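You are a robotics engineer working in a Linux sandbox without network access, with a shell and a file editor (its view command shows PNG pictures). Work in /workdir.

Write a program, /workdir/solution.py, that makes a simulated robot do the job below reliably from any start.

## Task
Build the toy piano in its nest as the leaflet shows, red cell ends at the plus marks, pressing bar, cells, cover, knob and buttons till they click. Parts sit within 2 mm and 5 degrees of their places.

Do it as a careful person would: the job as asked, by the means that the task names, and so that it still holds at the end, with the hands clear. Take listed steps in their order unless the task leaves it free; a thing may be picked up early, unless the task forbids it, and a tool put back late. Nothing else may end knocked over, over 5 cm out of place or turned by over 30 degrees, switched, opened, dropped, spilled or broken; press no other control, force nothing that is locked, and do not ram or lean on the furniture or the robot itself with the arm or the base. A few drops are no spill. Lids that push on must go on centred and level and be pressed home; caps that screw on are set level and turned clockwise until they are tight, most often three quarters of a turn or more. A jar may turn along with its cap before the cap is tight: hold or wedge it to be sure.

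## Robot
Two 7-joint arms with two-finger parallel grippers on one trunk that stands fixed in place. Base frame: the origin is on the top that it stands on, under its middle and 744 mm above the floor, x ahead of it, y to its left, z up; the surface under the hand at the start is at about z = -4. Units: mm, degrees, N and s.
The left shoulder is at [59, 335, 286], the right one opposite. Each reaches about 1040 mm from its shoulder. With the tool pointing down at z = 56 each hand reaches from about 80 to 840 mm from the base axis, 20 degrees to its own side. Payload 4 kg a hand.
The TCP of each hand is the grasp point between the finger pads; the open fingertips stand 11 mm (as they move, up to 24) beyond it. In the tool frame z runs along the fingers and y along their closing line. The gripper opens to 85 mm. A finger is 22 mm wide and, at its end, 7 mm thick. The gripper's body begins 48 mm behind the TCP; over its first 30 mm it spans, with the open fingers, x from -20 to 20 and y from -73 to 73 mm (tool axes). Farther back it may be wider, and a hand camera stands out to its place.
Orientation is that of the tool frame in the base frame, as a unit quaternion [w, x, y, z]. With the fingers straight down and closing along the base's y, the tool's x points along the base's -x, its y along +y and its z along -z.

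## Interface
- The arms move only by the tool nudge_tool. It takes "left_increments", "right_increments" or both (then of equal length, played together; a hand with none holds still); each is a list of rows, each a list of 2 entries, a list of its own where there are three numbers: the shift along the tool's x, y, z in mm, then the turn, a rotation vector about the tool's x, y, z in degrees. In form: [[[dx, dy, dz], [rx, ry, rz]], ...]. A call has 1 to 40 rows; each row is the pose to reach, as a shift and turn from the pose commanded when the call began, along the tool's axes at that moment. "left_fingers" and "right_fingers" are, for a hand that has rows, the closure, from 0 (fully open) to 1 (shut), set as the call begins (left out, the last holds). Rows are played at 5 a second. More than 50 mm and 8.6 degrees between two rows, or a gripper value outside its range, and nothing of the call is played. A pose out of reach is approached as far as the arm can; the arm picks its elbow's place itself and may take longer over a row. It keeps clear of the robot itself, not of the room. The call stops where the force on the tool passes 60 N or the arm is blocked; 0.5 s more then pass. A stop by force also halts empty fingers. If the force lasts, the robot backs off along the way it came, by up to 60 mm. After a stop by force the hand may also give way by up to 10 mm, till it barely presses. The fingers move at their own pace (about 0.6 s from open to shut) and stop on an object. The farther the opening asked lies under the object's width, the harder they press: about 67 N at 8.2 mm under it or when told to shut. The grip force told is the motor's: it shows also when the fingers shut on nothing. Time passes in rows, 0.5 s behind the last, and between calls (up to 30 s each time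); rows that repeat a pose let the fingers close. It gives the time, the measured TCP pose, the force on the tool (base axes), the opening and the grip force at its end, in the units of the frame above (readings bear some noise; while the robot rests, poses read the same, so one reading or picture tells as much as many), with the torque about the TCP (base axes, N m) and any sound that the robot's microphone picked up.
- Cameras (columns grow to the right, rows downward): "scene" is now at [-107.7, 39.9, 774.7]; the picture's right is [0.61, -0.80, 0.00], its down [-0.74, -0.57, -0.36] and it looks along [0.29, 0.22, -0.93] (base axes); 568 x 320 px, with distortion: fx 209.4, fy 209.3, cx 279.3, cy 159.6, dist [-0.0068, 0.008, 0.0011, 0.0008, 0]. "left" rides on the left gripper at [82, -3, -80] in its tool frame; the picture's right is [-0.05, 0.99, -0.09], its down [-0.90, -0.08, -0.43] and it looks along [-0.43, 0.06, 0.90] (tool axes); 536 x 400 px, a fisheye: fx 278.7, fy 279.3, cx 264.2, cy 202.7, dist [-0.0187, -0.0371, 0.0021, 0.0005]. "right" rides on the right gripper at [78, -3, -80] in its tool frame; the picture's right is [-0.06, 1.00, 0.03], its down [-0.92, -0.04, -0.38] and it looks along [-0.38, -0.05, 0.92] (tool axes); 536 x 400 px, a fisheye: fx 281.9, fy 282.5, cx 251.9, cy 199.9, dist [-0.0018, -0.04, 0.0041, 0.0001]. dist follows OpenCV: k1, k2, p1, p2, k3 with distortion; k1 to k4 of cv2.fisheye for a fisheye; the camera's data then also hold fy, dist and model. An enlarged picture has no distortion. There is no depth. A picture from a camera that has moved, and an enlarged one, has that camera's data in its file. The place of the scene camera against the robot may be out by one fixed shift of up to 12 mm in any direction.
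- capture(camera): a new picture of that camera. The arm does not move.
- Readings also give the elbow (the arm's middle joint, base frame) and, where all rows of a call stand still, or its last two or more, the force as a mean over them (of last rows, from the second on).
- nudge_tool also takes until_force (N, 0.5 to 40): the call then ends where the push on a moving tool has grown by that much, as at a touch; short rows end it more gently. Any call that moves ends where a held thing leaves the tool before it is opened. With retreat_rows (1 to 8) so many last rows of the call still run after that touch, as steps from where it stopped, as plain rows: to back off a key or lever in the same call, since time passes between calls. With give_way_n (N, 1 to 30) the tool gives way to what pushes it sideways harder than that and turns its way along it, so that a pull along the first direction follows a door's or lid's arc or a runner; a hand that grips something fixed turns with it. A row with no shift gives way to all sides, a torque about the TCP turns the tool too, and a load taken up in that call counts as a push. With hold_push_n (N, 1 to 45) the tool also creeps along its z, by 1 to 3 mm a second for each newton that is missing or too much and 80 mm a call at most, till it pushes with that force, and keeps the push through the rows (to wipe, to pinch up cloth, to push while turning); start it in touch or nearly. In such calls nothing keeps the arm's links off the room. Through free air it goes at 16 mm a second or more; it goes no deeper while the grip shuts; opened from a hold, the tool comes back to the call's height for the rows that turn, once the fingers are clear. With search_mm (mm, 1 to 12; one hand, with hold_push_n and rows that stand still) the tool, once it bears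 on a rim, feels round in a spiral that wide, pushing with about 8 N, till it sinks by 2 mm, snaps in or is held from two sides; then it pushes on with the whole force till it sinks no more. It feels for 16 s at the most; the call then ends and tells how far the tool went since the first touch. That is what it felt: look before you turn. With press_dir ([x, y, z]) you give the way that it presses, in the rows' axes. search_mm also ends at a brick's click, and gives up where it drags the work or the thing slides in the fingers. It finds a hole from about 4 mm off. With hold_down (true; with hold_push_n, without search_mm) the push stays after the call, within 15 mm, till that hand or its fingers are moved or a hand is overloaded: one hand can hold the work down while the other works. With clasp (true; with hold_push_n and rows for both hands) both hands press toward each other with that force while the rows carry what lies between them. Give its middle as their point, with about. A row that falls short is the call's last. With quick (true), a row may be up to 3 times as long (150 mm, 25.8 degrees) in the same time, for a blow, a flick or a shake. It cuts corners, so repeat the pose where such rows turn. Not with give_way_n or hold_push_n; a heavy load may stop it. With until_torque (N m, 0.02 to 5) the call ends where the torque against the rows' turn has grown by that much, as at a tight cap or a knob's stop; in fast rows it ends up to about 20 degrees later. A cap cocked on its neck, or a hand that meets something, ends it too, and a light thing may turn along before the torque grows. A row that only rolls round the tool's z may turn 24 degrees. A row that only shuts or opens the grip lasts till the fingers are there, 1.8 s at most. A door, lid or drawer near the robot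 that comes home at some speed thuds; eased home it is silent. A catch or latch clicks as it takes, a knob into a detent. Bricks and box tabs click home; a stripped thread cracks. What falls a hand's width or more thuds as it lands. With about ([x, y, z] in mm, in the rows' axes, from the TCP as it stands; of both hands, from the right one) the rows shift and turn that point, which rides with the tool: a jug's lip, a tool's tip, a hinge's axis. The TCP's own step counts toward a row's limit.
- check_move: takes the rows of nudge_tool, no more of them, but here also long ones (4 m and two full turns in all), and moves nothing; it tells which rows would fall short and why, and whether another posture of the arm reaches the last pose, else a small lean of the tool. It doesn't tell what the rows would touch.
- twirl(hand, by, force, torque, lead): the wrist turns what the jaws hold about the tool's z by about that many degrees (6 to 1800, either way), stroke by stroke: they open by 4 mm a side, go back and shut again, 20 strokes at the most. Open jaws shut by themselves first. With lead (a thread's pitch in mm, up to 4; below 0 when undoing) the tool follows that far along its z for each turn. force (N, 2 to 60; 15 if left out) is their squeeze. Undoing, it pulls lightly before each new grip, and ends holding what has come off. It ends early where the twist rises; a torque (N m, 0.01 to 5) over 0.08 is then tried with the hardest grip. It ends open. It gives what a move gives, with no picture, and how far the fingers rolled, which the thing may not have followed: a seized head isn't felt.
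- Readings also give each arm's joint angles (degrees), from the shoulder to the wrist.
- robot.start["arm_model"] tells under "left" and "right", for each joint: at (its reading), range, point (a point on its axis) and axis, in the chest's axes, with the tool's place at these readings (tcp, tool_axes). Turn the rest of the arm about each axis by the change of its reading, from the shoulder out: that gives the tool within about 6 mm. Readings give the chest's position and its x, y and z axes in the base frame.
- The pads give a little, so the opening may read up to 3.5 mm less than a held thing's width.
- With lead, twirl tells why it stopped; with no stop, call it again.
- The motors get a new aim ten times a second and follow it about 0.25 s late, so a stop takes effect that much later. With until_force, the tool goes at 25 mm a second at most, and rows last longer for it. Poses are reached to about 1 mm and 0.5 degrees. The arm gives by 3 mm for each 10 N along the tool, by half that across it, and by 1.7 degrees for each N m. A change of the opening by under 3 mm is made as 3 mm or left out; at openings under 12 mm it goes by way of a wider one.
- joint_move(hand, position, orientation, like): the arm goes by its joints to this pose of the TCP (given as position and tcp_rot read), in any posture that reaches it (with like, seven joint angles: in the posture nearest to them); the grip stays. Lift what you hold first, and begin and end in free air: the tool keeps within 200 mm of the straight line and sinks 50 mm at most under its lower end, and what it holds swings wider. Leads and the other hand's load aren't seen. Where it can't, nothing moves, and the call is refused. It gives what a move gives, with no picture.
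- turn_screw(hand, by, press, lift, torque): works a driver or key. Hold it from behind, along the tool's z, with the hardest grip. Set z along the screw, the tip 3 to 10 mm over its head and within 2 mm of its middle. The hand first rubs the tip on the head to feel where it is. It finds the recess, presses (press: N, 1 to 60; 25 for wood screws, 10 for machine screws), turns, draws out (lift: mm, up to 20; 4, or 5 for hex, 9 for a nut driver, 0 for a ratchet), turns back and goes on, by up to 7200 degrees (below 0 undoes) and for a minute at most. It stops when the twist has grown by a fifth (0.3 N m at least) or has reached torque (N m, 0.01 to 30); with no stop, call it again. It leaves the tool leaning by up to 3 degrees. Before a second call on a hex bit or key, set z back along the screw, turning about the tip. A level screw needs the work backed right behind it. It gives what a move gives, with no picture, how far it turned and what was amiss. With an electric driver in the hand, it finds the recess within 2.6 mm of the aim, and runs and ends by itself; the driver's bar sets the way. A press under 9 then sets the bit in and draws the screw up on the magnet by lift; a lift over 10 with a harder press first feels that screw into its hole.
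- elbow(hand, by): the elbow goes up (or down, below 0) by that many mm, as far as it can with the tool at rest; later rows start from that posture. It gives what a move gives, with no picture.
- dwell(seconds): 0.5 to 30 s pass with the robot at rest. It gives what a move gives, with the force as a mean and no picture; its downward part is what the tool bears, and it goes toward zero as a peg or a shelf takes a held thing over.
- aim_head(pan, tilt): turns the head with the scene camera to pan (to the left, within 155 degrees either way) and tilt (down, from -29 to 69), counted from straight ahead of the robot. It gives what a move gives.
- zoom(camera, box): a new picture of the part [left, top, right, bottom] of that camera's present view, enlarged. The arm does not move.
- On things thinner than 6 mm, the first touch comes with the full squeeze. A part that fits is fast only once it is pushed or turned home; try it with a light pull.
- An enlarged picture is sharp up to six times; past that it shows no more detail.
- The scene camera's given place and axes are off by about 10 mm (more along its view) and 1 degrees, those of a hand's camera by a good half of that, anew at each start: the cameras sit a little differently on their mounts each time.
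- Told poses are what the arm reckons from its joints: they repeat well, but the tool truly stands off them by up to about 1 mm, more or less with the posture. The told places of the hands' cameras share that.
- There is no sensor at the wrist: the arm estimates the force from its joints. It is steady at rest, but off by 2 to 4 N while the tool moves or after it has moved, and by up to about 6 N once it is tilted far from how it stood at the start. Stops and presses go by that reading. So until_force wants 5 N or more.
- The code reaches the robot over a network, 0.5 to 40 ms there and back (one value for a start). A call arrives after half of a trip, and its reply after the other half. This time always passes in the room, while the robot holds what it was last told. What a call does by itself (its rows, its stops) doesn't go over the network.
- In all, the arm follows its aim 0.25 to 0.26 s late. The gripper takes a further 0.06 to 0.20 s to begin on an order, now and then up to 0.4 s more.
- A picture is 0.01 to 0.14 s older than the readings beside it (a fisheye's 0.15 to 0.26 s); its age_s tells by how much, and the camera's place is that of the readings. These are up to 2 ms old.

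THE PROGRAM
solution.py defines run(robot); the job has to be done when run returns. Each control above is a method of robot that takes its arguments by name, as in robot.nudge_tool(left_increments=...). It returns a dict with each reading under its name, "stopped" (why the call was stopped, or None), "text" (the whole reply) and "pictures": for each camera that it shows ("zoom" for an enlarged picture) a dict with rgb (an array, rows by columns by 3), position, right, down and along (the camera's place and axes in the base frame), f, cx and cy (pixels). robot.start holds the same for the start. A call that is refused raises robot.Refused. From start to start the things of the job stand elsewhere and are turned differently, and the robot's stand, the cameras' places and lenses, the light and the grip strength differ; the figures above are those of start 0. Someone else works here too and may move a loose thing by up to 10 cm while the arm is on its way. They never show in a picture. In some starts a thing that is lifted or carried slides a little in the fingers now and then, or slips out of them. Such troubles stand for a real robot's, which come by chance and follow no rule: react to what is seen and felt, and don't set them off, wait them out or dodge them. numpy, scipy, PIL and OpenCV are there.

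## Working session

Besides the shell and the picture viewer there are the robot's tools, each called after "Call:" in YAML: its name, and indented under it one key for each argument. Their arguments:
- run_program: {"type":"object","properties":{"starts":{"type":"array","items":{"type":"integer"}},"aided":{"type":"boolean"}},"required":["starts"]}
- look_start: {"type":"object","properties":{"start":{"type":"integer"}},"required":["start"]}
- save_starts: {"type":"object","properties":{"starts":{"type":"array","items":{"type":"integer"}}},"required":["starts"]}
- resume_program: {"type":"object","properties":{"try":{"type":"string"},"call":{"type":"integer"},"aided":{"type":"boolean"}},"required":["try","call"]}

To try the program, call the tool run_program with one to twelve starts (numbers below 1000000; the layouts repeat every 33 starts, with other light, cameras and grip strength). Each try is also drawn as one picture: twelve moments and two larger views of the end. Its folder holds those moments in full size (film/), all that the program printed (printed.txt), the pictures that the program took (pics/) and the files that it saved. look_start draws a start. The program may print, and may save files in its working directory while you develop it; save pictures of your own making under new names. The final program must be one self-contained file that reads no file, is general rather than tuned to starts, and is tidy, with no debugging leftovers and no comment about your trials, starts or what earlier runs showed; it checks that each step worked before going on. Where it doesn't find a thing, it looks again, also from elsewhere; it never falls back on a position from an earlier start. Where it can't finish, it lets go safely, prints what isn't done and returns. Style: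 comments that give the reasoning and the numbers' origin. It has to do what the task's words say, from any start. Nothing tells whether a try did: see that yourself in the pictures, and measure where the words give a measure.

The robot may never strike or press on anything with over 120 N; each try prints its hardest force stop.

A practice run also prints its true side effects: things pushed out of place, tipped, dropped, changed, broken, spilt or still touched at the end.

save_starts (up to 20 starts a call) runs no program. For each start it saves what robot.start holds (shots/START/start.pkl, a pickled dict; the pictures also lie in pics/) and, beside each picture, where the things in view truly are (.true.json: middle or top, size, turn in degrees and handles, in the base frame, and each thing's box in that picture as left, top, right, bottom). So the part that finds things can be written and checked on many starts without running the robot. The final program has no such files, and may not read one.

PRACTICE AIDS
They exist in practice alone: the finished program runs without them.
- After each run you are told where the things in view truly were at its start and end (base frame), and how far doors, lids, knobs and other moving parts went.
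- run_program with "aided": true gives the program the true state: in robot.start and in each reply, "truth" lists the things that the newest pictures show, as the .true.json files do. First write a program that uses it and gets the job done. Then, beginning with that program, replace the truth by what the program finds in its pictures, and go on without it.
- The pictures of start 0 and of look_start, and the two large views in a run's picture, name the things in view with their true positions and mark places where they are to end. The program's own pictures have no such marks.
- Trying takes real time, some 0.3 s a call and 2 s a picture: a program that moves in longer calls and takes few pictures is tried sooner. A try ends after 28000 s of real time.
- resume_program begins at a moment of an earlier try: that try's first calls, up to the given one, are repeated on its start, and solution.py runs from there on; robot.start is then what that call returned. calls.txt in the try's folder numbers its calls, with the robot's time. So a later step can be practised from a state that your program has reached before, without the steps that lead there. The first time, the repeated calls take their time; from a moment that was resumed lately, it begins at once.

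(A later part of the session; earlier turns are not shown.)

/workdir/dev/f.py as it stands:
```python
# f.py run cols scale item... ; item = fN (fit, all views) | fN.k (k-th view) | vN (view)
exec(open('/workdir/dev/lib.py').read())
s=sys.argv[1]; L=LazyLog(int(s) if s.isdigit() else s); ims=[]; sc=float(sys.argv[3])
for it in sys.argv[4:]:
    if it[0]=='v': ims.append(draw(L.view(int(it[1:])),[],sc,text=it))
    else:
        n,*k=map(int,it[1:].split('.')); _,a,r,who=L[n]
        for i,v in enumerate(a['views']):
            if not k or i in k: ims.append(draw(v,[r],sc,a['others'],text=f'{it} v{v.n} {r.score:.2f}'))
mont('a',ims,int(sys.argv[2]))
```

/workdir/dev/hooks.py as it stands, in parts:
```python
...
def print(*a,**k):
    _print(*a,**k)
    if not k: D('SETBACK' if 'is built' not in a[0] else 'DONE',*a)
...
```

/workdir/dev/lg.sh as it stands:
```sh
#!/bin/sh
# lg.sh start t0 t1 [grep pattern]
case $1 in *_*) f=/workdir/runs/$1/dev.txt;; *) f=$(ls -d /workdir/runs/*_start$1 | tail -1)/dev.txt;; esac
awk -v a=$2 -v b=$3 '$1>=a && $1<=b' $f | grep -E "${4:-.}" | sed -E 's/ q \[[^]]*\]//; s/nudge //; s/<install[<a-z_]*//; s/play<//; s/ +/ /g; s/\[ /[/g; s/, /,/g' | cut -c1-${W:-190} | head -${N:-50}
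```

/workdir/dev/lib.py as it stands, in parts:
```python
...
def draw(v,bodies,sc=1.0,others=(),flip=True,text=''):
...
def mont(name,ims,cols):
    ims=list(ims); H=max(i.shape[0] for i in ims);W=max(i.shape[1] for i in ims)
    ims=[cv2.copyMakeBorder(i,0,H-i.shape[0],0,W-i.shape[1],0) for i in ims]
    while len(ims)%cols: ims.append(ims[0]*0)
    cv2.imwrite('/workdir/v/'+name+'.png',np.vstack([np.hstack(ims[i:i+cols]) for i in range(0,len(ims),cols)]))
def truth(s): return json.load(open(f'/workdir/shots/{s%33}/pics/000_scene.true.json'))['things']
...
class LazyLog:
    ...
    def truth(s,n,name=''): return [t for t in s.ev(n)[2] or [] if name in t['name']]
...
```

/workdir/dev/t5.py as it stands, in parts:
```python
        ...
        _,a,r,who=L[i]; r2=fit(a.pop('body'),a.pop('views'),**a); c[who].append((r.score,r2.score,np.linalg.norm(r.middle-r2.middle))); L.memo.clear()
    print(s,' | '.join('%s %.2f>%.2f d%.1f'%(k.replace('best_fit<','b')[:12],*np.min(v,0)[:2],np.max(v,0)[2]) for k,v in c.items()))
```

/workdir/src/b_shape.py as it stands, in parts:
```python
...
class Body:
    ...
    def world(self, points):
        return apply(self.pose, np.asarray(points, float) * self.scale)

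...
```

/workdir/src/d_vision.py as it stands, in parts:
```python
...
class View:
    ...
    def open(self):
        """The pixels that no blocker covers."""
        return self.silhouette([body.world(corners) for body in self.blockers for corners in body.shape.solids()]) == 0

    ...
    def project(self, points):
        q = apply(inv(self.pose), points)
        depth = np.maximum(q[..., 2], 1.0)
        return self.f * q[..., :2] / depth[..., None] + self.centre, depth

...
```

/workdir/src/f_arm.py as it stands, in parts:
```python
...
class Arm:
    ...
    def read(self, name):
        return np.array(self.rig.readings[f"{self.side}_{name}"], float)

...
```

```bash
cd /workdir && t=$(grep -m1 "TRY.*key bar" runs/017_start30/dev.txt | awk '{print $1}'); W=175 N=48 dev/lg.sh 017_start30 $t 900 "PLAN|SETB|close_on|press|fit#.*(measure|check_seat)|feel<insert|FALLEN" | sed -E "s/\{'until_force': 8\}//; s/'hold_push_n'://; s/,'press_dir[^}]*//; s/best_fit<//g"
```

```text
 556.4 fit#238 check_seat<advance [119,120] sc 0.92 n 633 d [-0.36 0.51 0.31] [-0.07 0.04 -0.16] s 0.948
 556.4 fit#239 check_seat<advance [119,120] sc 0.98 n 285 d [0.11 0.48 0.01] [0.27 0.19 -0.06] s 0.948
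 561.2 PLAN key bar [574.77 120.78 14.14] tilt 3 right Grip [0 0] 14 0 0 37 
 572.3 c341 r grip<close_on<take 3 p [574.1,121.2,36.8] F [0.2,-0.2,0.7] o 13.3 69.7 
 578.1 fit#249 measure [123,124,125] sc 0.92 n 332 d [3.73 -0.01 -0.37] [0.12 -1.1 -0.17] s 0.948
 578.1 fit#250 measure<insert<advance [123,124,125] sc 0.80 n 3430 d [-0.16 0.44 -0.4 ] [0.16 -0.11 -0.03] s 0.948
 580.3 c347 r move<feel<insert 6  p [358.1,166.2,69.5] F [0.2,-0.2,1.0] o 13.3 69.4 
 580.3 fit#254 measure [126,127,128] sc 0.89 n 347 d [-0.16 0.35 0.13] [0.1 0.09 0.06] s 0.948
 580.3 fit#255 measure<insert<advance [126,127,128] sc 0.83 n 3090 d [-0.57 0.59 -0.21] [0.18 -0.11 -0.01] s 0.948
 583.5 c352 r move<feel<insert 8  p [359.1,167.5,65.5] F [-0.5,-0.6,1.4] o 13.3 69.4 STOP stopped in row 6 (right hand): the force on the tool changed by as 
 584.6 c353 r move<feel<insert 3  p [358.6,166.3,68.7] F [-0.4,0.3,0.6] o 13.3 69.2 
 584.6 fit#259 measure [129,130,131] sc 0.88 n 349 d [0.04 -0.68 -0.08] [-0.16 -0.23 -0.08] s 0.948
 584.6 fit#260 measure<insert<advance [129,130,131] sc 0.84 n 3070 d [-0.4 0.23 -0.51] [0.14 -0.11 -0.02] s 0.948
 587.6 c358 r move<feel<insert 8  p [358.6,166.8,65.2] F [-0.3,-0.8,1.2] o 13.3 69.5 STOP stopped in row 5 (right hand): the force on the tool changed by as 
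 601.2 c359 r press<insert<advance 6 { 10} p [360.4,168.1,59.4] F [-0.5,-0.3,0.8] o 13.3 69.5 STOP stopped in row 6 (
 602.9 c360 r press<insert<advance 6 { 20} p [361.0,169.2,59.1] F [-4.0,-6.1,20.5] o 13.3 69.6 
 604.6 c361 r press<insert<advance 6 { 45} p [362.0,170.6,58.9] F [-6.7,-14.0,45.2] o 13.3 69.3 
 613.7 fit#263 check_seat<advance [132,133] sc 0.77 n 2692 d [-0.59 0.45 -0.49] [0. -0.16 -0.03] s 0.948
 613.7 fit#264 check_seat<advance [132,133] sc 0.31 n 376 d [-0.2 -1.88 -0.71] [0.97 0.52 -1.12] s 0.948
 613.7 SETBACK key bar: it has come to lie off its seat
 624.5 FALLEN #268 key bar [136,135,134] sc 0.85 n 1134 [381.9 169. 19.23] up [0.06 -0. 1. ] cpu 3 [([382.0,169.0,18.0],176)]
 624.5 PLAN key bar [381.9 169. 19.23] tilt 3 left Pinch [14 0 4] 14 90 20 17 
 654.0 c386 l grip<close_on<take 3 p [383.7,190.2,41.6] F [-4.0,2.8,12.6] o 13.3 70.9 
 685.6 FALLEN #276 key bar [140,139,138] sc 0.53 n 1176 [284.76 -300.6 0.65] up [0. -0.07 1. ] cpu 2 []
 685.6 PLAN key bar [284.76 -300.6 0.65] tilt 4 left Grip [0 0] 14 0 0 30 
 700.7 c407 l grip<close_on<take 3 p [283.4,-300.0,22.6] F [0.6,2.1,2.0] o 13.3 74.6 
 710.2 fit#284 measure [142,143,144] sc 0.98 n 418 d [-2.38 -0.22 -0.89] [0.29 0.1 -0.03] s 0.948
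 710.2 fit#285 measure<insert<advance [142,143,144] sc 0.80 n 2859 d [-0.55 0.69 -0.01] [-0.08 -0.06 -0.1 ] s 0.948
 712.4 c414 l move<feel<insert 6  p [358.5,161.1,69.9] F [1.3,-0.4,2.4] o 13.3 75.3 
 712.4 fit#289 measure [145,146,147] sc 0.97 n 448 d [-0. 0.04 -2.69] [0.45 1.41 -0.13] s 0.948
 712.4 fit#290 measure<insert<advance [145,146,147] sc 0.80 n 2970 d [-0.63 0.55 -0.29] [-0.02 -0.1 -0.12] s 0.948
 716.1 c419 l move<feel<insert 8  p [358.7,162.2,59.7] F [1.9,0.2,4.3] o 13.3 75.4 
 717.8 c420 l press<insert<advance 6 { 20} p [358.9,161.7,57.1] F [-0.8,2.8,19.1] o 13.3 74.9 
 719.5 c421 l press<insert<advance 6 { 45} p [358.9,161.8,56.9] F [-5.6,5.7,44.3] o 13.3 75.1 
 727.5 fit#293 check_seat<advance [148,149] sc 0.83 n 2532 d [0.14 0.92 -0.17] [-0.04 -0.1 -0.08] s 0.948
 727.5 fit#294 check_seat<advance [148,149] sc 0.94 n 358 d [0.92 -0.12 -2.28] [-0.03 1.49 0. ] s 0.948
 729.5 c430 l grip<press_home<advance 3 p [359.1,161.6,85.5] F [1.6,0.3,0.8] o 0.0 72.6 
 731.2 c431 l move<feel<press_home 6  p [359.3,161.6,68.2] F [2.3,0.7,2.2] o 0.0 73.1 
 732.7 c432 l move<feel<press_home 8  p [359.8,161.5,63.0] F [1.1,0.5,5.0] o 0.0 72.8 STOP stopped in row 5 (left hand): the force on the tool changed by as 
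 734.4 c433 l press<press_home<advance 6 { 30} p [359.8,161.3,62.6] F [-2.9,1.0,29.8] o 0.0 81.8 
 736.1 c434 l press<press_home<advance 6 { 45} p [359.8,161.2,62.5] F [-5.8,2.5,44.9] o 0.0 82.1 
 738.0 c435 l move<press_home<advance 7 p [359.9,160.9,62.5] F [-6.4,3.1,49.6] o 0.0 81.8 
 739.1 c436 l move<ease<press_home 3 p [360.0,161.1,62.9] F [-1.0,0.6,17.8] o 0.0 81.5 
 740.2 c437 l move<ease<press_home 3 p [360.0,161.2,63.0] F [0.6,0.0,9.8] o 0.0 81.9 
 741.9 c438 l move<press_home<advance 6 p [358.7,161.7,85.1] F [4.0,0.8,0.1] o 0.0 72.6 
 741.9 SETBACK key bar: it does not click
 752.1 FALLEN #298 key bar [152,151,150] sc 0.19 n 1135 [358.32 161.84 34.01] up [0.01 0.83 0.56] cpu 3 [([358.0,162.0,35.0],180)]
 752.1 SETBACK key bar: it is not where it was thought to be
```

```bash
cd /workdir && cat > /tmp/m.py <<'EOF'
exec(open('/workdir/dev/lib.py').read())
L=LazyLog('017_start30'); B=L.base; print('seat',B.world((0,0,29.6)))
for n in (121,122,123,126,129,132,134,142,145,148,152): print(n,[(t['centre'],t['tilt']) for t in L.truth(n,'bar')],end=' ')
ims=[]
for i in (254,289):
    _,a,b,_=L[i]; p=L[i+1][2]
    for v,x in zip(a['views'],(-112,112)):
        im=draw(v,[b,p],2.5,flip=False); raw=draw(v,[],2.5,flip=False); u=np.clip((v.project(b.world((x,0,0)))[0]*2.5).astype(int),150,im.shape[0]-150)
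        ims+=[k[u[1]-150:u[1]+150,u[0]-150:u[0]+150] for k in (im,raw)]
mont('a',ims,4)
EOF
python /tmp/m.py;  W=175 dev/lg.sh 017_start30 560 572 "fit|spot"
```

```text
seat [357.77 162.46  35.44]
121 [([575.0, 121.0, 14.0], 0)] 122 [([575.0, 121.0, 14.0], 0)] 123 [([357.0, 164.0, 62.0], 1)] 126 [([358.0, 167.0, 46.0], 2)] 129 [([358.0, 167.0, 46.0], 1)] 132 [([382.0, 169.0, 18.0], 176)] 134 [([382.0, 169.0, 18.0], 176)] 142 [([358.0, 163.0, 62.0], 177)] 145 [([358.0, 161.0, 48.0], 177)] 148 [([358.0, 162.0, 35.0], 180)] 152 [([358.0, 162.0, 35.0], 180)]  561.2 spot 121 key bar 0.66[575 121] 0.61[575 121] 0.73[575 120]
 561.2 spot 121 key bar 0.64[575 121] 0.62[575 121]
 561.2 fit#241 best_fit<best_fit<inspect [121] sc 0.98 n 392 d [0.28 -0.18 0.1 ] [-2.27 0.36 0.01] s 0.948
 567.5 fit#243 take<advance [121,122] sc 0.94 n 757 d [0.02 -0. 0.11] [0. -0. 0.] s 0.948
 567.5 fit#244 best_fit<best_fit<take [121,122] sc 0.95 n 757 d [-0.14 0.08 0.18] [1.6 -0.16 0.03] s 0.948
 567.5 fit#245 take<advance [122] sc 0.92 n 365 d [-0.01 -0.01 0.03] [0.08 -0.03 0.03] s 0.948
```

View /workdir/v/a.png

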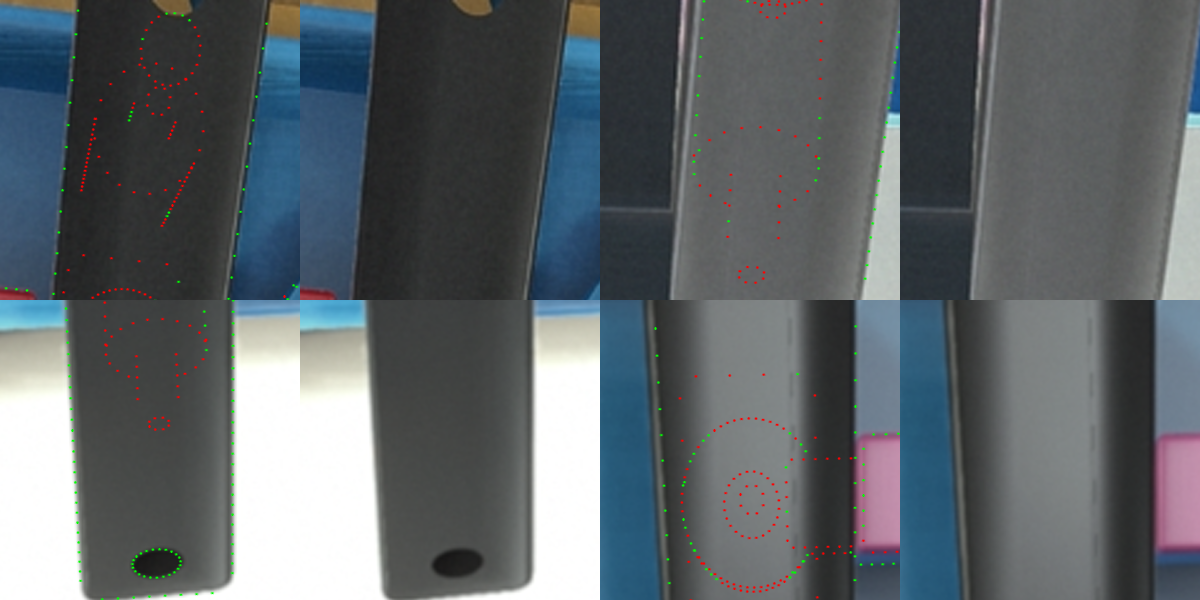

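```bash
cd /workdir && python dev/f.py 017_start30 4 0.75 f249.0 f249.1 f289.0 f289.1 f241 f294.0 f276.0 f298.0; grep -h -A45 "PLAN key bar" runs/01[67]*/dev.txt | grep "best_fit<measure" | sed -E 's/.*sc/sc/; s/ +/ /g' | awk 'NR%2==1' | cut -c1-70 | head -20
```

```text
sc 0.80 n 395 d [ 2.64 0.07 -2.17] [ 0.08 -3.16 -0.15] s 0.980
sc 0.94 n 365 d [-0.24 0.27 0.31] [ 0.01 -0.53 0.26] s 0.984
sc 1.00 n 439 d [ 0.46 0.4 -1.16] [0.2 0.65 0.01] s 0.948
sc 0.99 n 466 d [1.54 0.23 0.14] [ 0.14 0.13 -0. ] s 0.948
sc 0.98 n 437 d [-1.3 0.24 -0.1 ] [-0.2 -0.17 0.01] s 0.981
sc 0.99 n 373 d [-0.45 0.06 0.28] [-0.27 -1.49 0.12] s 1.001
sc 0.99 n 369 d [ 0.17 -0.08 0.56] [ 0.01 -2.41 0.1 ] s 1.025
sc 0.98 n 393 d [-0.16 -0. -1.95] [-0.04 1.64 -0.04] s 1.025
sc 0.99 n 392 d [-0.59 -0.01 -0.51] [ 0.05 -0.05 0.02] s 0.977
sc 0.95 n 423 d [ 0.65 0.18 -2.43] [ 0.26 1.51 -0.03] s 0.969
sc 0.99 n 323 d [ 0.01 0.18 -0.31] [-0.04 -0.09 -0.1 ] s 1.025
sc 0.99 n 394 d [-0.67 0.23 -0.46] [-0.28 0.41 -0.34] s 0.945
sc 0.99 n 424 d [ 0.28 -0.29 -1.52] [ 0.18 -1.85 0.06] s 1.027
sc 0.92 n 332 d [ 3.73 -0.01 -0.37] [ 0.12 -1.1 -0.17] s 0.948
sc 0.88 n 349 d [ 0.04 -0.68 -0.08] [-0.16 -0.23 -0.08] s 0.948
sc 0.97 n 448 d [-0. 0.04 -2.69] [ 0.45 1.41 -0.13] s 0.948
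sc 0.95 n 345 d [ 0.01 -0.13 -0.21] [0.44 0.51 0.04] s 0.948
sc 0.96 n 437 d [-0.03 -0.14 0.23] [-0.03 -0.02 -0.05] s 0.966
sc 0.99 n 403 d [-1.78 0.15 -0.76] [-0.39 -0.18 -0.02] s 1.027
sc 0.97 n 360 d [ 0.14 -0.08 -0.41] [0. 0.54 0.03] s 1.024
```

View /workdir/v/a.png

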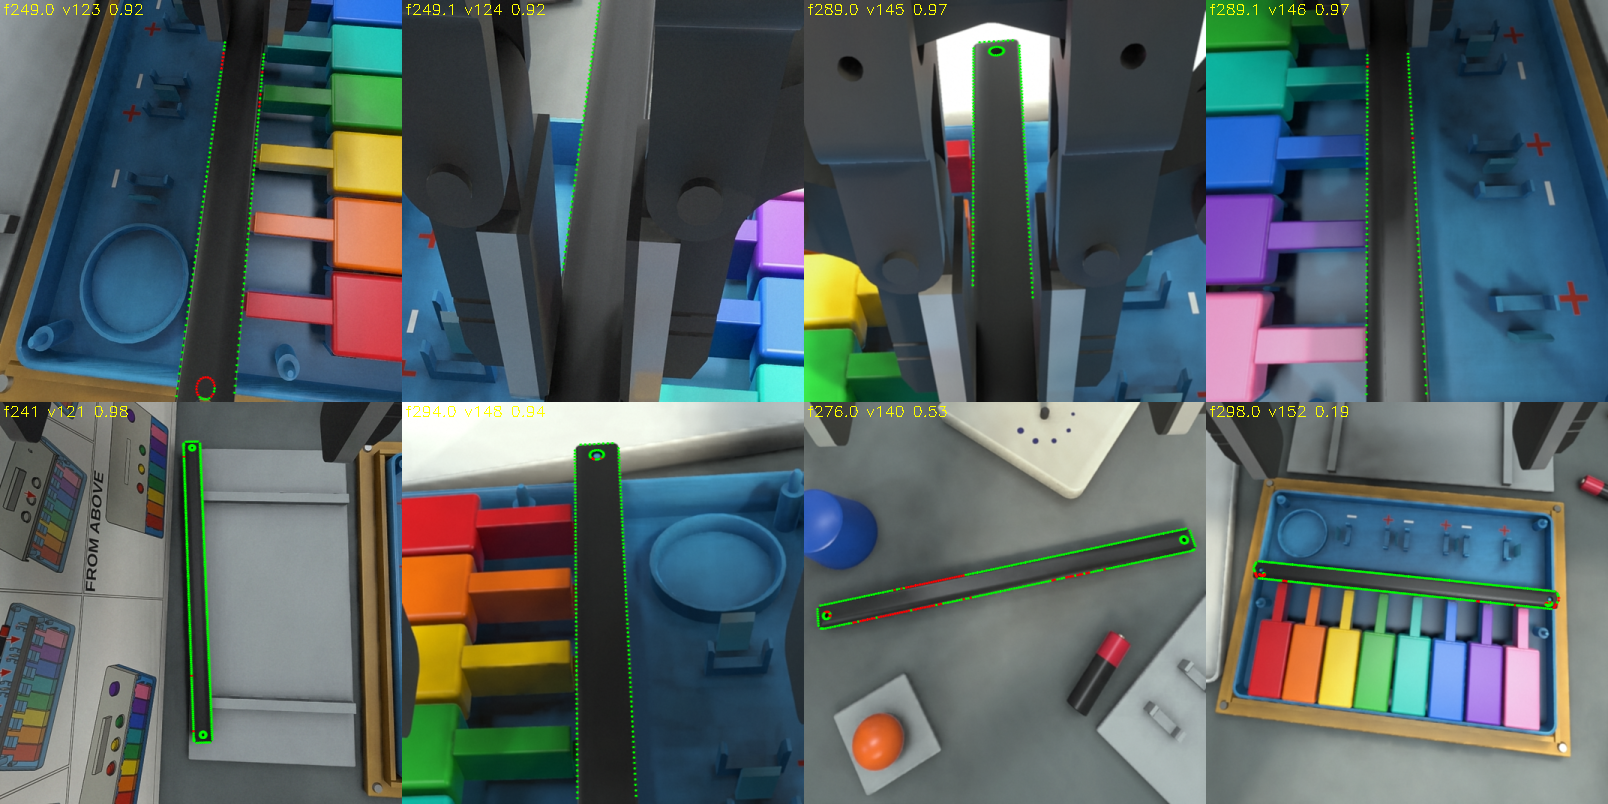

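```bash
cd /workdir && wc -l src/* && cat src/l_job.py
```

```text
    81 src/a_geom.py
   191 src/b_shape.py
   224 src/c_models.py
   280 src/d_vision.py
    88 src/e_detect.py
   384 src/f_arm.py
   140 src/g_setup.py
   145 src/h_kit.py
   206 src/i_find.py
   164 src/j_plan.py
   158 src/k_search.py
   352 src/l_job.py
  2413 total
# ---------------------------------------------------------------------------
# The job.
# ---------------------------------------------------------------------------
class Job:
    def __init__(self, rig, arms):
        self.rig, self.arms = rig, arms
        base = base_from_head(self.rig)
        columns = [(*arm.shoulder[:2], 55) for arm in self.arms] + [(-45, 0, 55)]
        self.room = Room(-4, base.pose @ shift(0, 235, -FLOOR_HEIGHT), columns)
        for arm, other in zip(self.arms, self.arms[::-1]):
            arm.room, arm.other = self.room, other
        # The arm that has the base at the handier distance measures it; the other one then only its own camera.
        first = min(self.arms, key=lambda arm: abs(np.linalg.norm((base.pose[:3, 3] - arm.shoulder)[:2]) - 400))
        base, redness = calibrate(first, base, (40, 40, 12, 5, 0.06), 3)
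        self.room.table = base.pose[2, 3] - FLOOR_HEIGHT
        self.room.leaflet = base.pose @ shift(0, 243, -FLOOR_HEIGHT)
        base, more = calibrate(first.other, base, (0.7, 0.7, 0.7, 0.1, 0.001), 2)
        sheet, hues = read_leaflet(self.arms, base)
        self.room.leaflet = flat(*sheet.pose[:2, 3], self.room.table, yaw_of(base.pose))
        self.parts = parts_list(hues, redness + more)
        self.piano = base       # the base with all that is built in so far
        self.table = Table(self.arms, base, self.parts)

    def seat(self, part, piano=None):
        piano = piano or self.piano
        pose = piano.pose @ part.seat
        pose[:3, 3] = piano.world(part.seat[:3, 3])
        return Body(part.kind.laid, pose, piano.scale)

    # Looking and planning ------------------------------------------------
    def look_from(self, body, cost):
        """A picture of the body from the cheapest place, by cost(arm, pose, the direction toward the camera)."""
        size = body.size
        places = [(arm, T, unit((T @ arm.mount)[:3, 3] - body.middle)) for arm in self.arms
                  for T in arm.outlooks(body.middle, 185 + 0.35 * size, 4 + size / 17)]
        if not places:
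            raise Setback("no camera can get over it")
        arm, T, _ = min(places, key=lambda place: cost(*place))
        arm.travel(T, WIDE)
        return arm, arm.look(around(body.middle, size / 2 + 35))

    def settle(self, part, guess, arm, view, found):
        """Takes the best of what was found for the part, or notes that it is not at the guessed place."""
        # Out of all attitudes, some will match half of the edges of nearly anything.
        found = [body for body in found if body.score > (0.57 if part.astray and not part.kind.long else 0.33)
                 and self.table.loose(part, body) and self.table.could_be(part, body)]
        part.located = bool(found)
        if not found:
            self.table.refuted[part.looks].append(guess)
            self.table.look_about(arm, guess)
            raise Setback("it is not where it was thought to be")
        part.body = max(found, key=lambda body: body.score - apart(body, guess) / 300)
        self.table.note(view, part.body.middle, part.kind.size / 2)
        self.table.forget(part.body)

    def inspect(self, part, rough):
        """Looks at an upright part from above, with the hand that is likely to take it, turned about as it will be then."""
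        kind = part.kind
        carry = best_carry(*(holds(self.arms, kind, body, TAKE_GAP, lambda T, opening: 0)
                             for body in (rough, self.seat(part))), part.failures)

        def cost(arm, T, direction):
            likely = carry.manner and arm is carry.manner.arm
            return tilt_of(toward(direction)) + (gap(T, rough.pose @ carry.take)[1] / 12 if likely else arm.effort(T) / 4 + 20)

        arm, view = self.look_from(rough, cost)
        found = spot(view, part, self.room.table, rough.scale, rough.middle, 30, [replace(rough, score=1.0)])
        self.settle(part, rough, arm, view, found)
        part.body = best_fit(kind, part.body, [view], freedom(kind, 3, 5, 8), widths=(2, 1.2, 0.6, 0.3, 0.2))
        return [view]

    def examine(self, part, rough):
        """Looks at a part that may lie anyhow, from above and from both sides."""
        across = rough.pose[:3, 0 if part.kind is KEY else 1] * (1, 1, 0)
        views = []
        for wanted in (unit(Z + 0.55 * unit(across)), unit(Z - 0.55 * unit(across)), Z):
            arm, view = self.look_from(rough, lambda arm, T, direction: np.linalg.norm(direction - wanted) + arm.effort(T) / 150)
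            views.insert(0, view)
        self.settle(part, rough, arm, view, [fallen(views, part, rough, self.piano)])
        return views

    def plan(self, part, view):
        """The next carry, and the free spot where it ends if the seat is easier to get to from there."""
        kind, body = part.kind, part.body
        near = [self.piano] + part.bumps + self.table.neighbours(body)
        start = {}
        if tilt_of(body.pose) < 25:
            start = holds(self.arms, kind, body, TAKE_GAP, lambda T, opening: (
                12 * np.sqrt(crowding(raised(T, 1.5), opening, near)) + min(1.5 * clutter(view, body, T, opening), 30)))
        end = holds(self.arms, kind, self.seat(part).carried(shift(Z * kind.drop)), LEAVE_GAP,
                    lambda T, opening: 40 * np.sqrt(crowding(T, opening, [self.piano])))
        direct = best_carry(start, end, part.failures)
        options = [(direct.cost, direct, None)]
        least = [min((cost for cost, _ in ways.values()), default=np.inf) for ways in (start, end)]
        if direct.cost > sum(least) + DETOUR:
            for pose in itertools.islice(self.table.free_spots(part, np.eye(4)), 0, 200, 5):
                there = holds(self.arms, kind, replace(body, pose=pose), TAKE_GAP, lambda T, opening: 0)
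                first, second = best_carry(start, there, part.failures), best_carry(there, end, [])
                options.append((first.cost + second.cost + DETOUR, first, pose))
                if options[-1][0] < sum(least) + DETOUR + 8:
                    break
        if part.astray:
            pinch = best_pinch(self.arms, part, near)
            options.append((pinch.cost + DETOUR + least[1], pinch, None))
        cost, carry, pose = min(options, key=lambda option: option[0])
        if cost == np.inf:
            raise Setback("no hand can get at it")
        return carry, pose

    # Taking --------------------------------------------------------------
    def take(self, part, carry, views):
        arm, grip, kind, body = carry.manner.arm, carry.manner.grip, part.kind, part.body
        T = body.pose_at(grip.place[0]) @ carry.take
        arm.travel(raised(T, 45), grip.width * body.scale + TAKE_GAP)
        if arm.feel(raised(T, grip.depth + 16)) > 4:
            raise Setback("the hand met something above it")
        # This last picture, at a slant, gives the height, and shows whether the part is still there.
        views = views + [arm.look(body.world(body.shape.corners() * 1.1 + np.sign(body.shape.corners()) * 10))]
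        body = replace(body, pivot=inv(body.pose) @ shift(body.middle) @ toward(views[0].eye - body.middle))
        body = fit(body, views, (1, 1, 6, 0, 0, 0, 0), search=(0, 0, span(9, 0.5), 0, 0, 0, 0))
        body = best_fit(kind, centred(body), views, freedom(kind, 1, 1, 3), [self.piano])
        body = fit(body, views[-1:], freedom(kind, 0.7, 0.2, 0.3), [self.piano], widths=(0.8, 0.5, 0.3, 0.2))
        if body.score < (0.45 if part.astray else 0.6):
            raise Setback("it does not lie as it was seen")
        part.body = body
        if part.home is None:
            part.home = flat(*body.pose[:3, 3], yaw_of(body.pose))
        T = body.pose_at(grip.place[0]) @ carry.take
        if arm.feel(raised(T, grip.depth + 5)) > 3 or arm.feel(T, 3) > grip.slack:
            part.bumps.append(Body(fingertip_marks(arm.opening), arm.pose))
            raise Setback("the fingers met something beside it")
        if arm.pose[2, 3] > T[2, 3] + 0.7:
            # Pressed on what it lies on with some 10 N, the pads do not ride up over a thin part.
            arm.move(shift(Z * -2.5) @ arm.aim)
        arm.close_on(grip.width * body.scale, kind.squeeze)
        # The pads centre it and square it up; what else the hand was off by stays.
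        off = inv(T) @ arm.pose
        off = shift(off[:3, 3] * (1, 0, 1)) @ turn(rotvec(off) * Y)
        arm.load, arm.droop = Body(kind.laid, inv(carry.leave @ off), body.scale), kind.droop

    def hand_over(self, kind, giver, T, pinch, grasp):
        """The other hand takes the part in the air, from its top side."""
        taker, width = giver.other, pinch.width * giver.load.scale
        giver.travel(T)
        U = giver.pose @ giver.load.pose @ grasp
        taker.parked = False
        taker.fly(U @ shift(Z * -90), width + MEET_GAP)
        try:
            if taker.feel(U) > 3:
                raise Setback("the hands do not get close enough to each other")
            taker.close_on(width, kind.squeeze)
            taker.load, taker.droop, giver.load = replace(giver.load, pose=inv(grasp)), 2 * kind.droop, None
        finally:
            free = giver if taker.load else taker
            free.grip(free.opening + MEET_GAP)
            free.move(free.aim @ shift(Z * -90), 12)

    # Setting down --------------------------------------------------------
    def set_aside(self, part, arm, pose):
        T = pose @ inv(arm.load.pose)
        arm.travel(T)
        if arm.feel(shift(Z * 12) @ T) > 3:
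            raise Setback("something is in the way on the free spot")
        arm.feel(shift(Z * -6) @ T, 2)
        part.body, part.bumps = replace(arm.load, pose=pose), []
        part.astray |= part.kind.long
        arm.release(TAKE_GAP)

    def put_down(self, part, arm):
        """Sets the held part on a free spot: upright if the grasp allows, else as it lay."""
        attitude = np.eye(4) if stands_up(inv(arm.load.pose)) else turn(rotvec(turn(Z * -yaw_of(part.body.pose)) @ part.body.pose))
        spots = list(itertools.islice(self.table.free_spots(part, attitude), 300))
        costs = [arm.strain(WIDE, pose @ inv(arm.load.pose), shift(Z * 90) @ pose @ inv(arm.load.pose)) + i / 10
                 for i, pose in enumerate(spots)]
        if min(costs, default=np.inf) == np.inf:
            raise Setback("there is no free spot to set it down")
        self.set_aside(part, arm, spots[int(np.argmin(costs))])

    def measure(self, part, arm):
        """Finds the held part and the piano in the same pictures, so that the arm's own errors cancel; gives the seat."""
        kind, expected = part.kind, arm.load.carried(arm.pose)
        views = arm.look_over(expected) + [arm.look(around(self.seat(part).middle, 75))]
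        expected = replace(expected, pivot=inv(arm.load.pose) @ shift(Z * 20))
        doubt, widths = (2, 0.5, 1, 1, 3, 0 if kind.repeat == ROUND else 1, 0), (0.8, 0.5, 0.3, 0.2)
        load = best_fit(kind, expected, views, doubt, widths=widths, search=(span(4, 0.5), 0, span(2, 0.5), 0, span(3, 0.5), 0, 0))
        if load.score < 0.75:
            # It may have slid or swung in the plane of the pads.
            slid = best_fit(kind, shaken(load, views, (6, 0, 4, 0, 8, 0)), views, doubt, widths=widths)
            load = slid if slid.score > load.score + 0.05 else load
        if load.score < 0.4:
            raise Setback("it does not sit in the fingers as it was taken")
        arm.load = load.carried(inv(arm.pose))
        return self.seat(part, fit(self.piano, views, (0.7, 0.7, 0.5, 0.1, 0.1, 0.15, 0), [load], widths=widths))

    def insert(self, part, arm):
        """Lowers the held part onto its pins or into its rim by feel, presses it if it should click, and lets go."""
        kind, seat = part.kind, self.seat(part)

        def target(height):
            return shift(Z * height) @ seat.pose @ inv(arm.load.pose)

        def jammed():
            return arm.pose[2, 3] > target(max(kind.drop + 1.5, kind.entry - 3.5))[2, 3]

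        arm.travel(target(kind.entry + 20))
        arm.move(target(kind.entry + 20), 12)
        seat = self.measure(part, arm)
        for attempt in range(3):
            arm.feel(target(kind.entry + 4))
            seat = self.measure(part, arm)
            arm.move(target(kind.entry + 2))
            arm.feel(target(kind.drop or -1.5), 2)
            if jammed() and attempt:
                arm.press(10, search_mm=3)
            if not jammed():
                break
            arm.ease()
        else:
            raise Setback("it jams above its seat")
        # Pushed harder than they squeeze, the pads would slide down the part.
        for force in (20, 45):
            if kind.clicks and not self.rig.clicked and arm.read("grip_force") > force - 6:
                with suppress(Setback):
                    arm.press(force)
        arm.release(LEAVE_GAP)

    def check_seat(self, part, arm, within):
        """Looks whether the part lies on its seat. One picture tells the height to about 2 mm."""
        arm.move(arm.aloft(arm.aim))
        arm.grip(70)
        seat = self.seat(part)
        views, widths = arm.look_over(seat), (0.8, 0.5, 0.3, 0.2)
        piano = fit(self.piano, views, (0.7, 0.7, 0.5, 0.1, 0.1, 0.15, 0), [seat], widths=widths)
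        seat = self.seat(part, piano)
        part.body = fit(centred(seat), views, freedom(part.kind, 1, 1, 2), [piano],
                        search=(span(2, 0.5), span(2, 0.5), np.arange(-1, within, 0.5), 0, 0, 0, 0))
        if part.body.score < 0.6 or part.kind.misfit(part.body, seat) > within:
            part.astray = True
            raise Setback("it has come to lie off its seat")

    def press_home(self, part, arm):
        """Presses on the top of the part with shut fingertips, till it clicks."""
        arm.grip(0)
        tips = apply(arm.aim, finger_points(0))
        top = part.body.world((*part.kind.grips[0].place, part.kind.shape.corners()[-1, 2]))
        T = shift(top - tips[tips[:, 2] < tips[:, 2].min() + 1].mean(0)) @ arm.aim
        arm.feel(shift(Z * 8) @ T)
        arm.feel(shift(Z * -4) @ T, 2)
        for force in (30, 45):
            if not self.rig.clicked:
                arm.press(force)
        if not self.rig.clicked:
            # The stiffest catches take 42 N, and the force read may be 4 N off: 2 mm more give 7 N more.
            arm.move(shift(Z * -2) @ arm.aim, 0.5)
        arm.ease()
        arm.move(shift(Z * 25) @ arm.aim, 8)
        if not self.rig.clicked:
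            part.astray = True
            raise Setback("it does not click")

    # One part after the other --------------------------------------------
    def advance(self, part):
        """Takes the part once, and brings it to its seat or to a better place."""
        self.table.tune(part)
        rough = part.body
        if not part.located:
            rough, part.bumps = self.table.next_sighting(part), []
        views = (self.examine if part.astray else self.inspect)(part, rough)
        if not part.kind.clicks and part.kind.misfit(part.body, self.seat(part)) < 2.5:
            part.seated = True
            return
        carry, aside = self.plan(part, views[0])
        arm = carry.manner.arm
        part.failures.append(carry.manner)
        self.take(part, carry, views)
        if isinstance(carry.manner.grip, Pinch):
            if not stands_up(carry.leave) and (place := meeting(arm, part.kind)):
                self.hand_over(part.kind, arm, *place)
                arm = arm.other
            self.put_down(part, arm)
        elif aside is not None:
            self.set_aside(part, arm, aside)
        else:
            self.insert(part, arm)
            if not part.kind.clicks:
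                self.check_seat(part, arm, 3)
            elif not self.rig.clicked:
                self.check_seat(part, arm, 7)
                self.press_home(part, arm)
            part.seated = True
        part.failures.pop()

    def let_go(self, part):
        """Leaves both hands empty and clear, whatever went wrong."""
        for arm in sorted(self.arms, key=lambda arm: arm.load is not None):
            if arm.load and arm.holding:
                with suppress(Setback):
                    arm.ease()
                    self.put_down(part, arm)
            if arm.load and arm.holding:
                with suppress(Setback):
                    arm.feel(shift(Z * (self.room.table - arm.aim[2, 3])) @ arm.aim, 10)
            if arm.load:
                last = arm.load.carried(arm.pose)
                part.body = Body(last.shape, flat(*last.pose[:2, 3], self.room.table + 20, yaw_of(last.pose)), last.scale)
                part.astray, part.bumps = True, []
            if arm.load or arm.aloft(arm.pose)[2, 3] > arm.pose[2, 3] + 10:
                arm.release(LEAVE_GAP)

    def install(self, part):
        setbacks, self.rig.clicked = 0, False
        for _ in range(16):
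            try:
                self.advance(part)
            except Setback as setback:
                print(f"{part.name}: {setback}")
                with suppress(Setback):
                    self.let_go(part)
                setbacks += 1
                part.astray |= setbacks > 4
                # Pulling at a part that has clicked home would lift the piano out of its nest.
                part.seated = part.kind.clicks and self.rig.clicked
            if part.seated:
                shape = self.piano.shape.joined(part.kind.laid, part.seat[:3, 3])
                self.piano = replace(self.piano, shape=shape)
                self.room.tallest = max(self.room.tallest, self.piano.world(shape.corners())[:, 2].max() - self.room.table)
                return
        raise Lost(f"the {part.name} could not be fitted")

    def build(self):
        while self.table.unseen.mean() > 0.1 and self.table.survey(1):
            pass
        try:
            for part in self.parts:
                self.install(part)
            print("The piano is built.")
        except Lost as loss:
            print(f"Stopped, as {loss}. Not fitted: {', '.join(part.name for part in self.parts if not part.seated)}.")
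        for arm in self.arms:
            with suppress(Setback):
                arm.park()


def run(robot):
    rig = Rig(robot)
    arms = [Arm(rig, side) for side in ("left", "right")]
    for _ in range(3):
        try:
            return Job(rig, arms).build()
        except Setback as setback:
            print(f"Setting up: {setback}")
    print("Nothing is built.")
```

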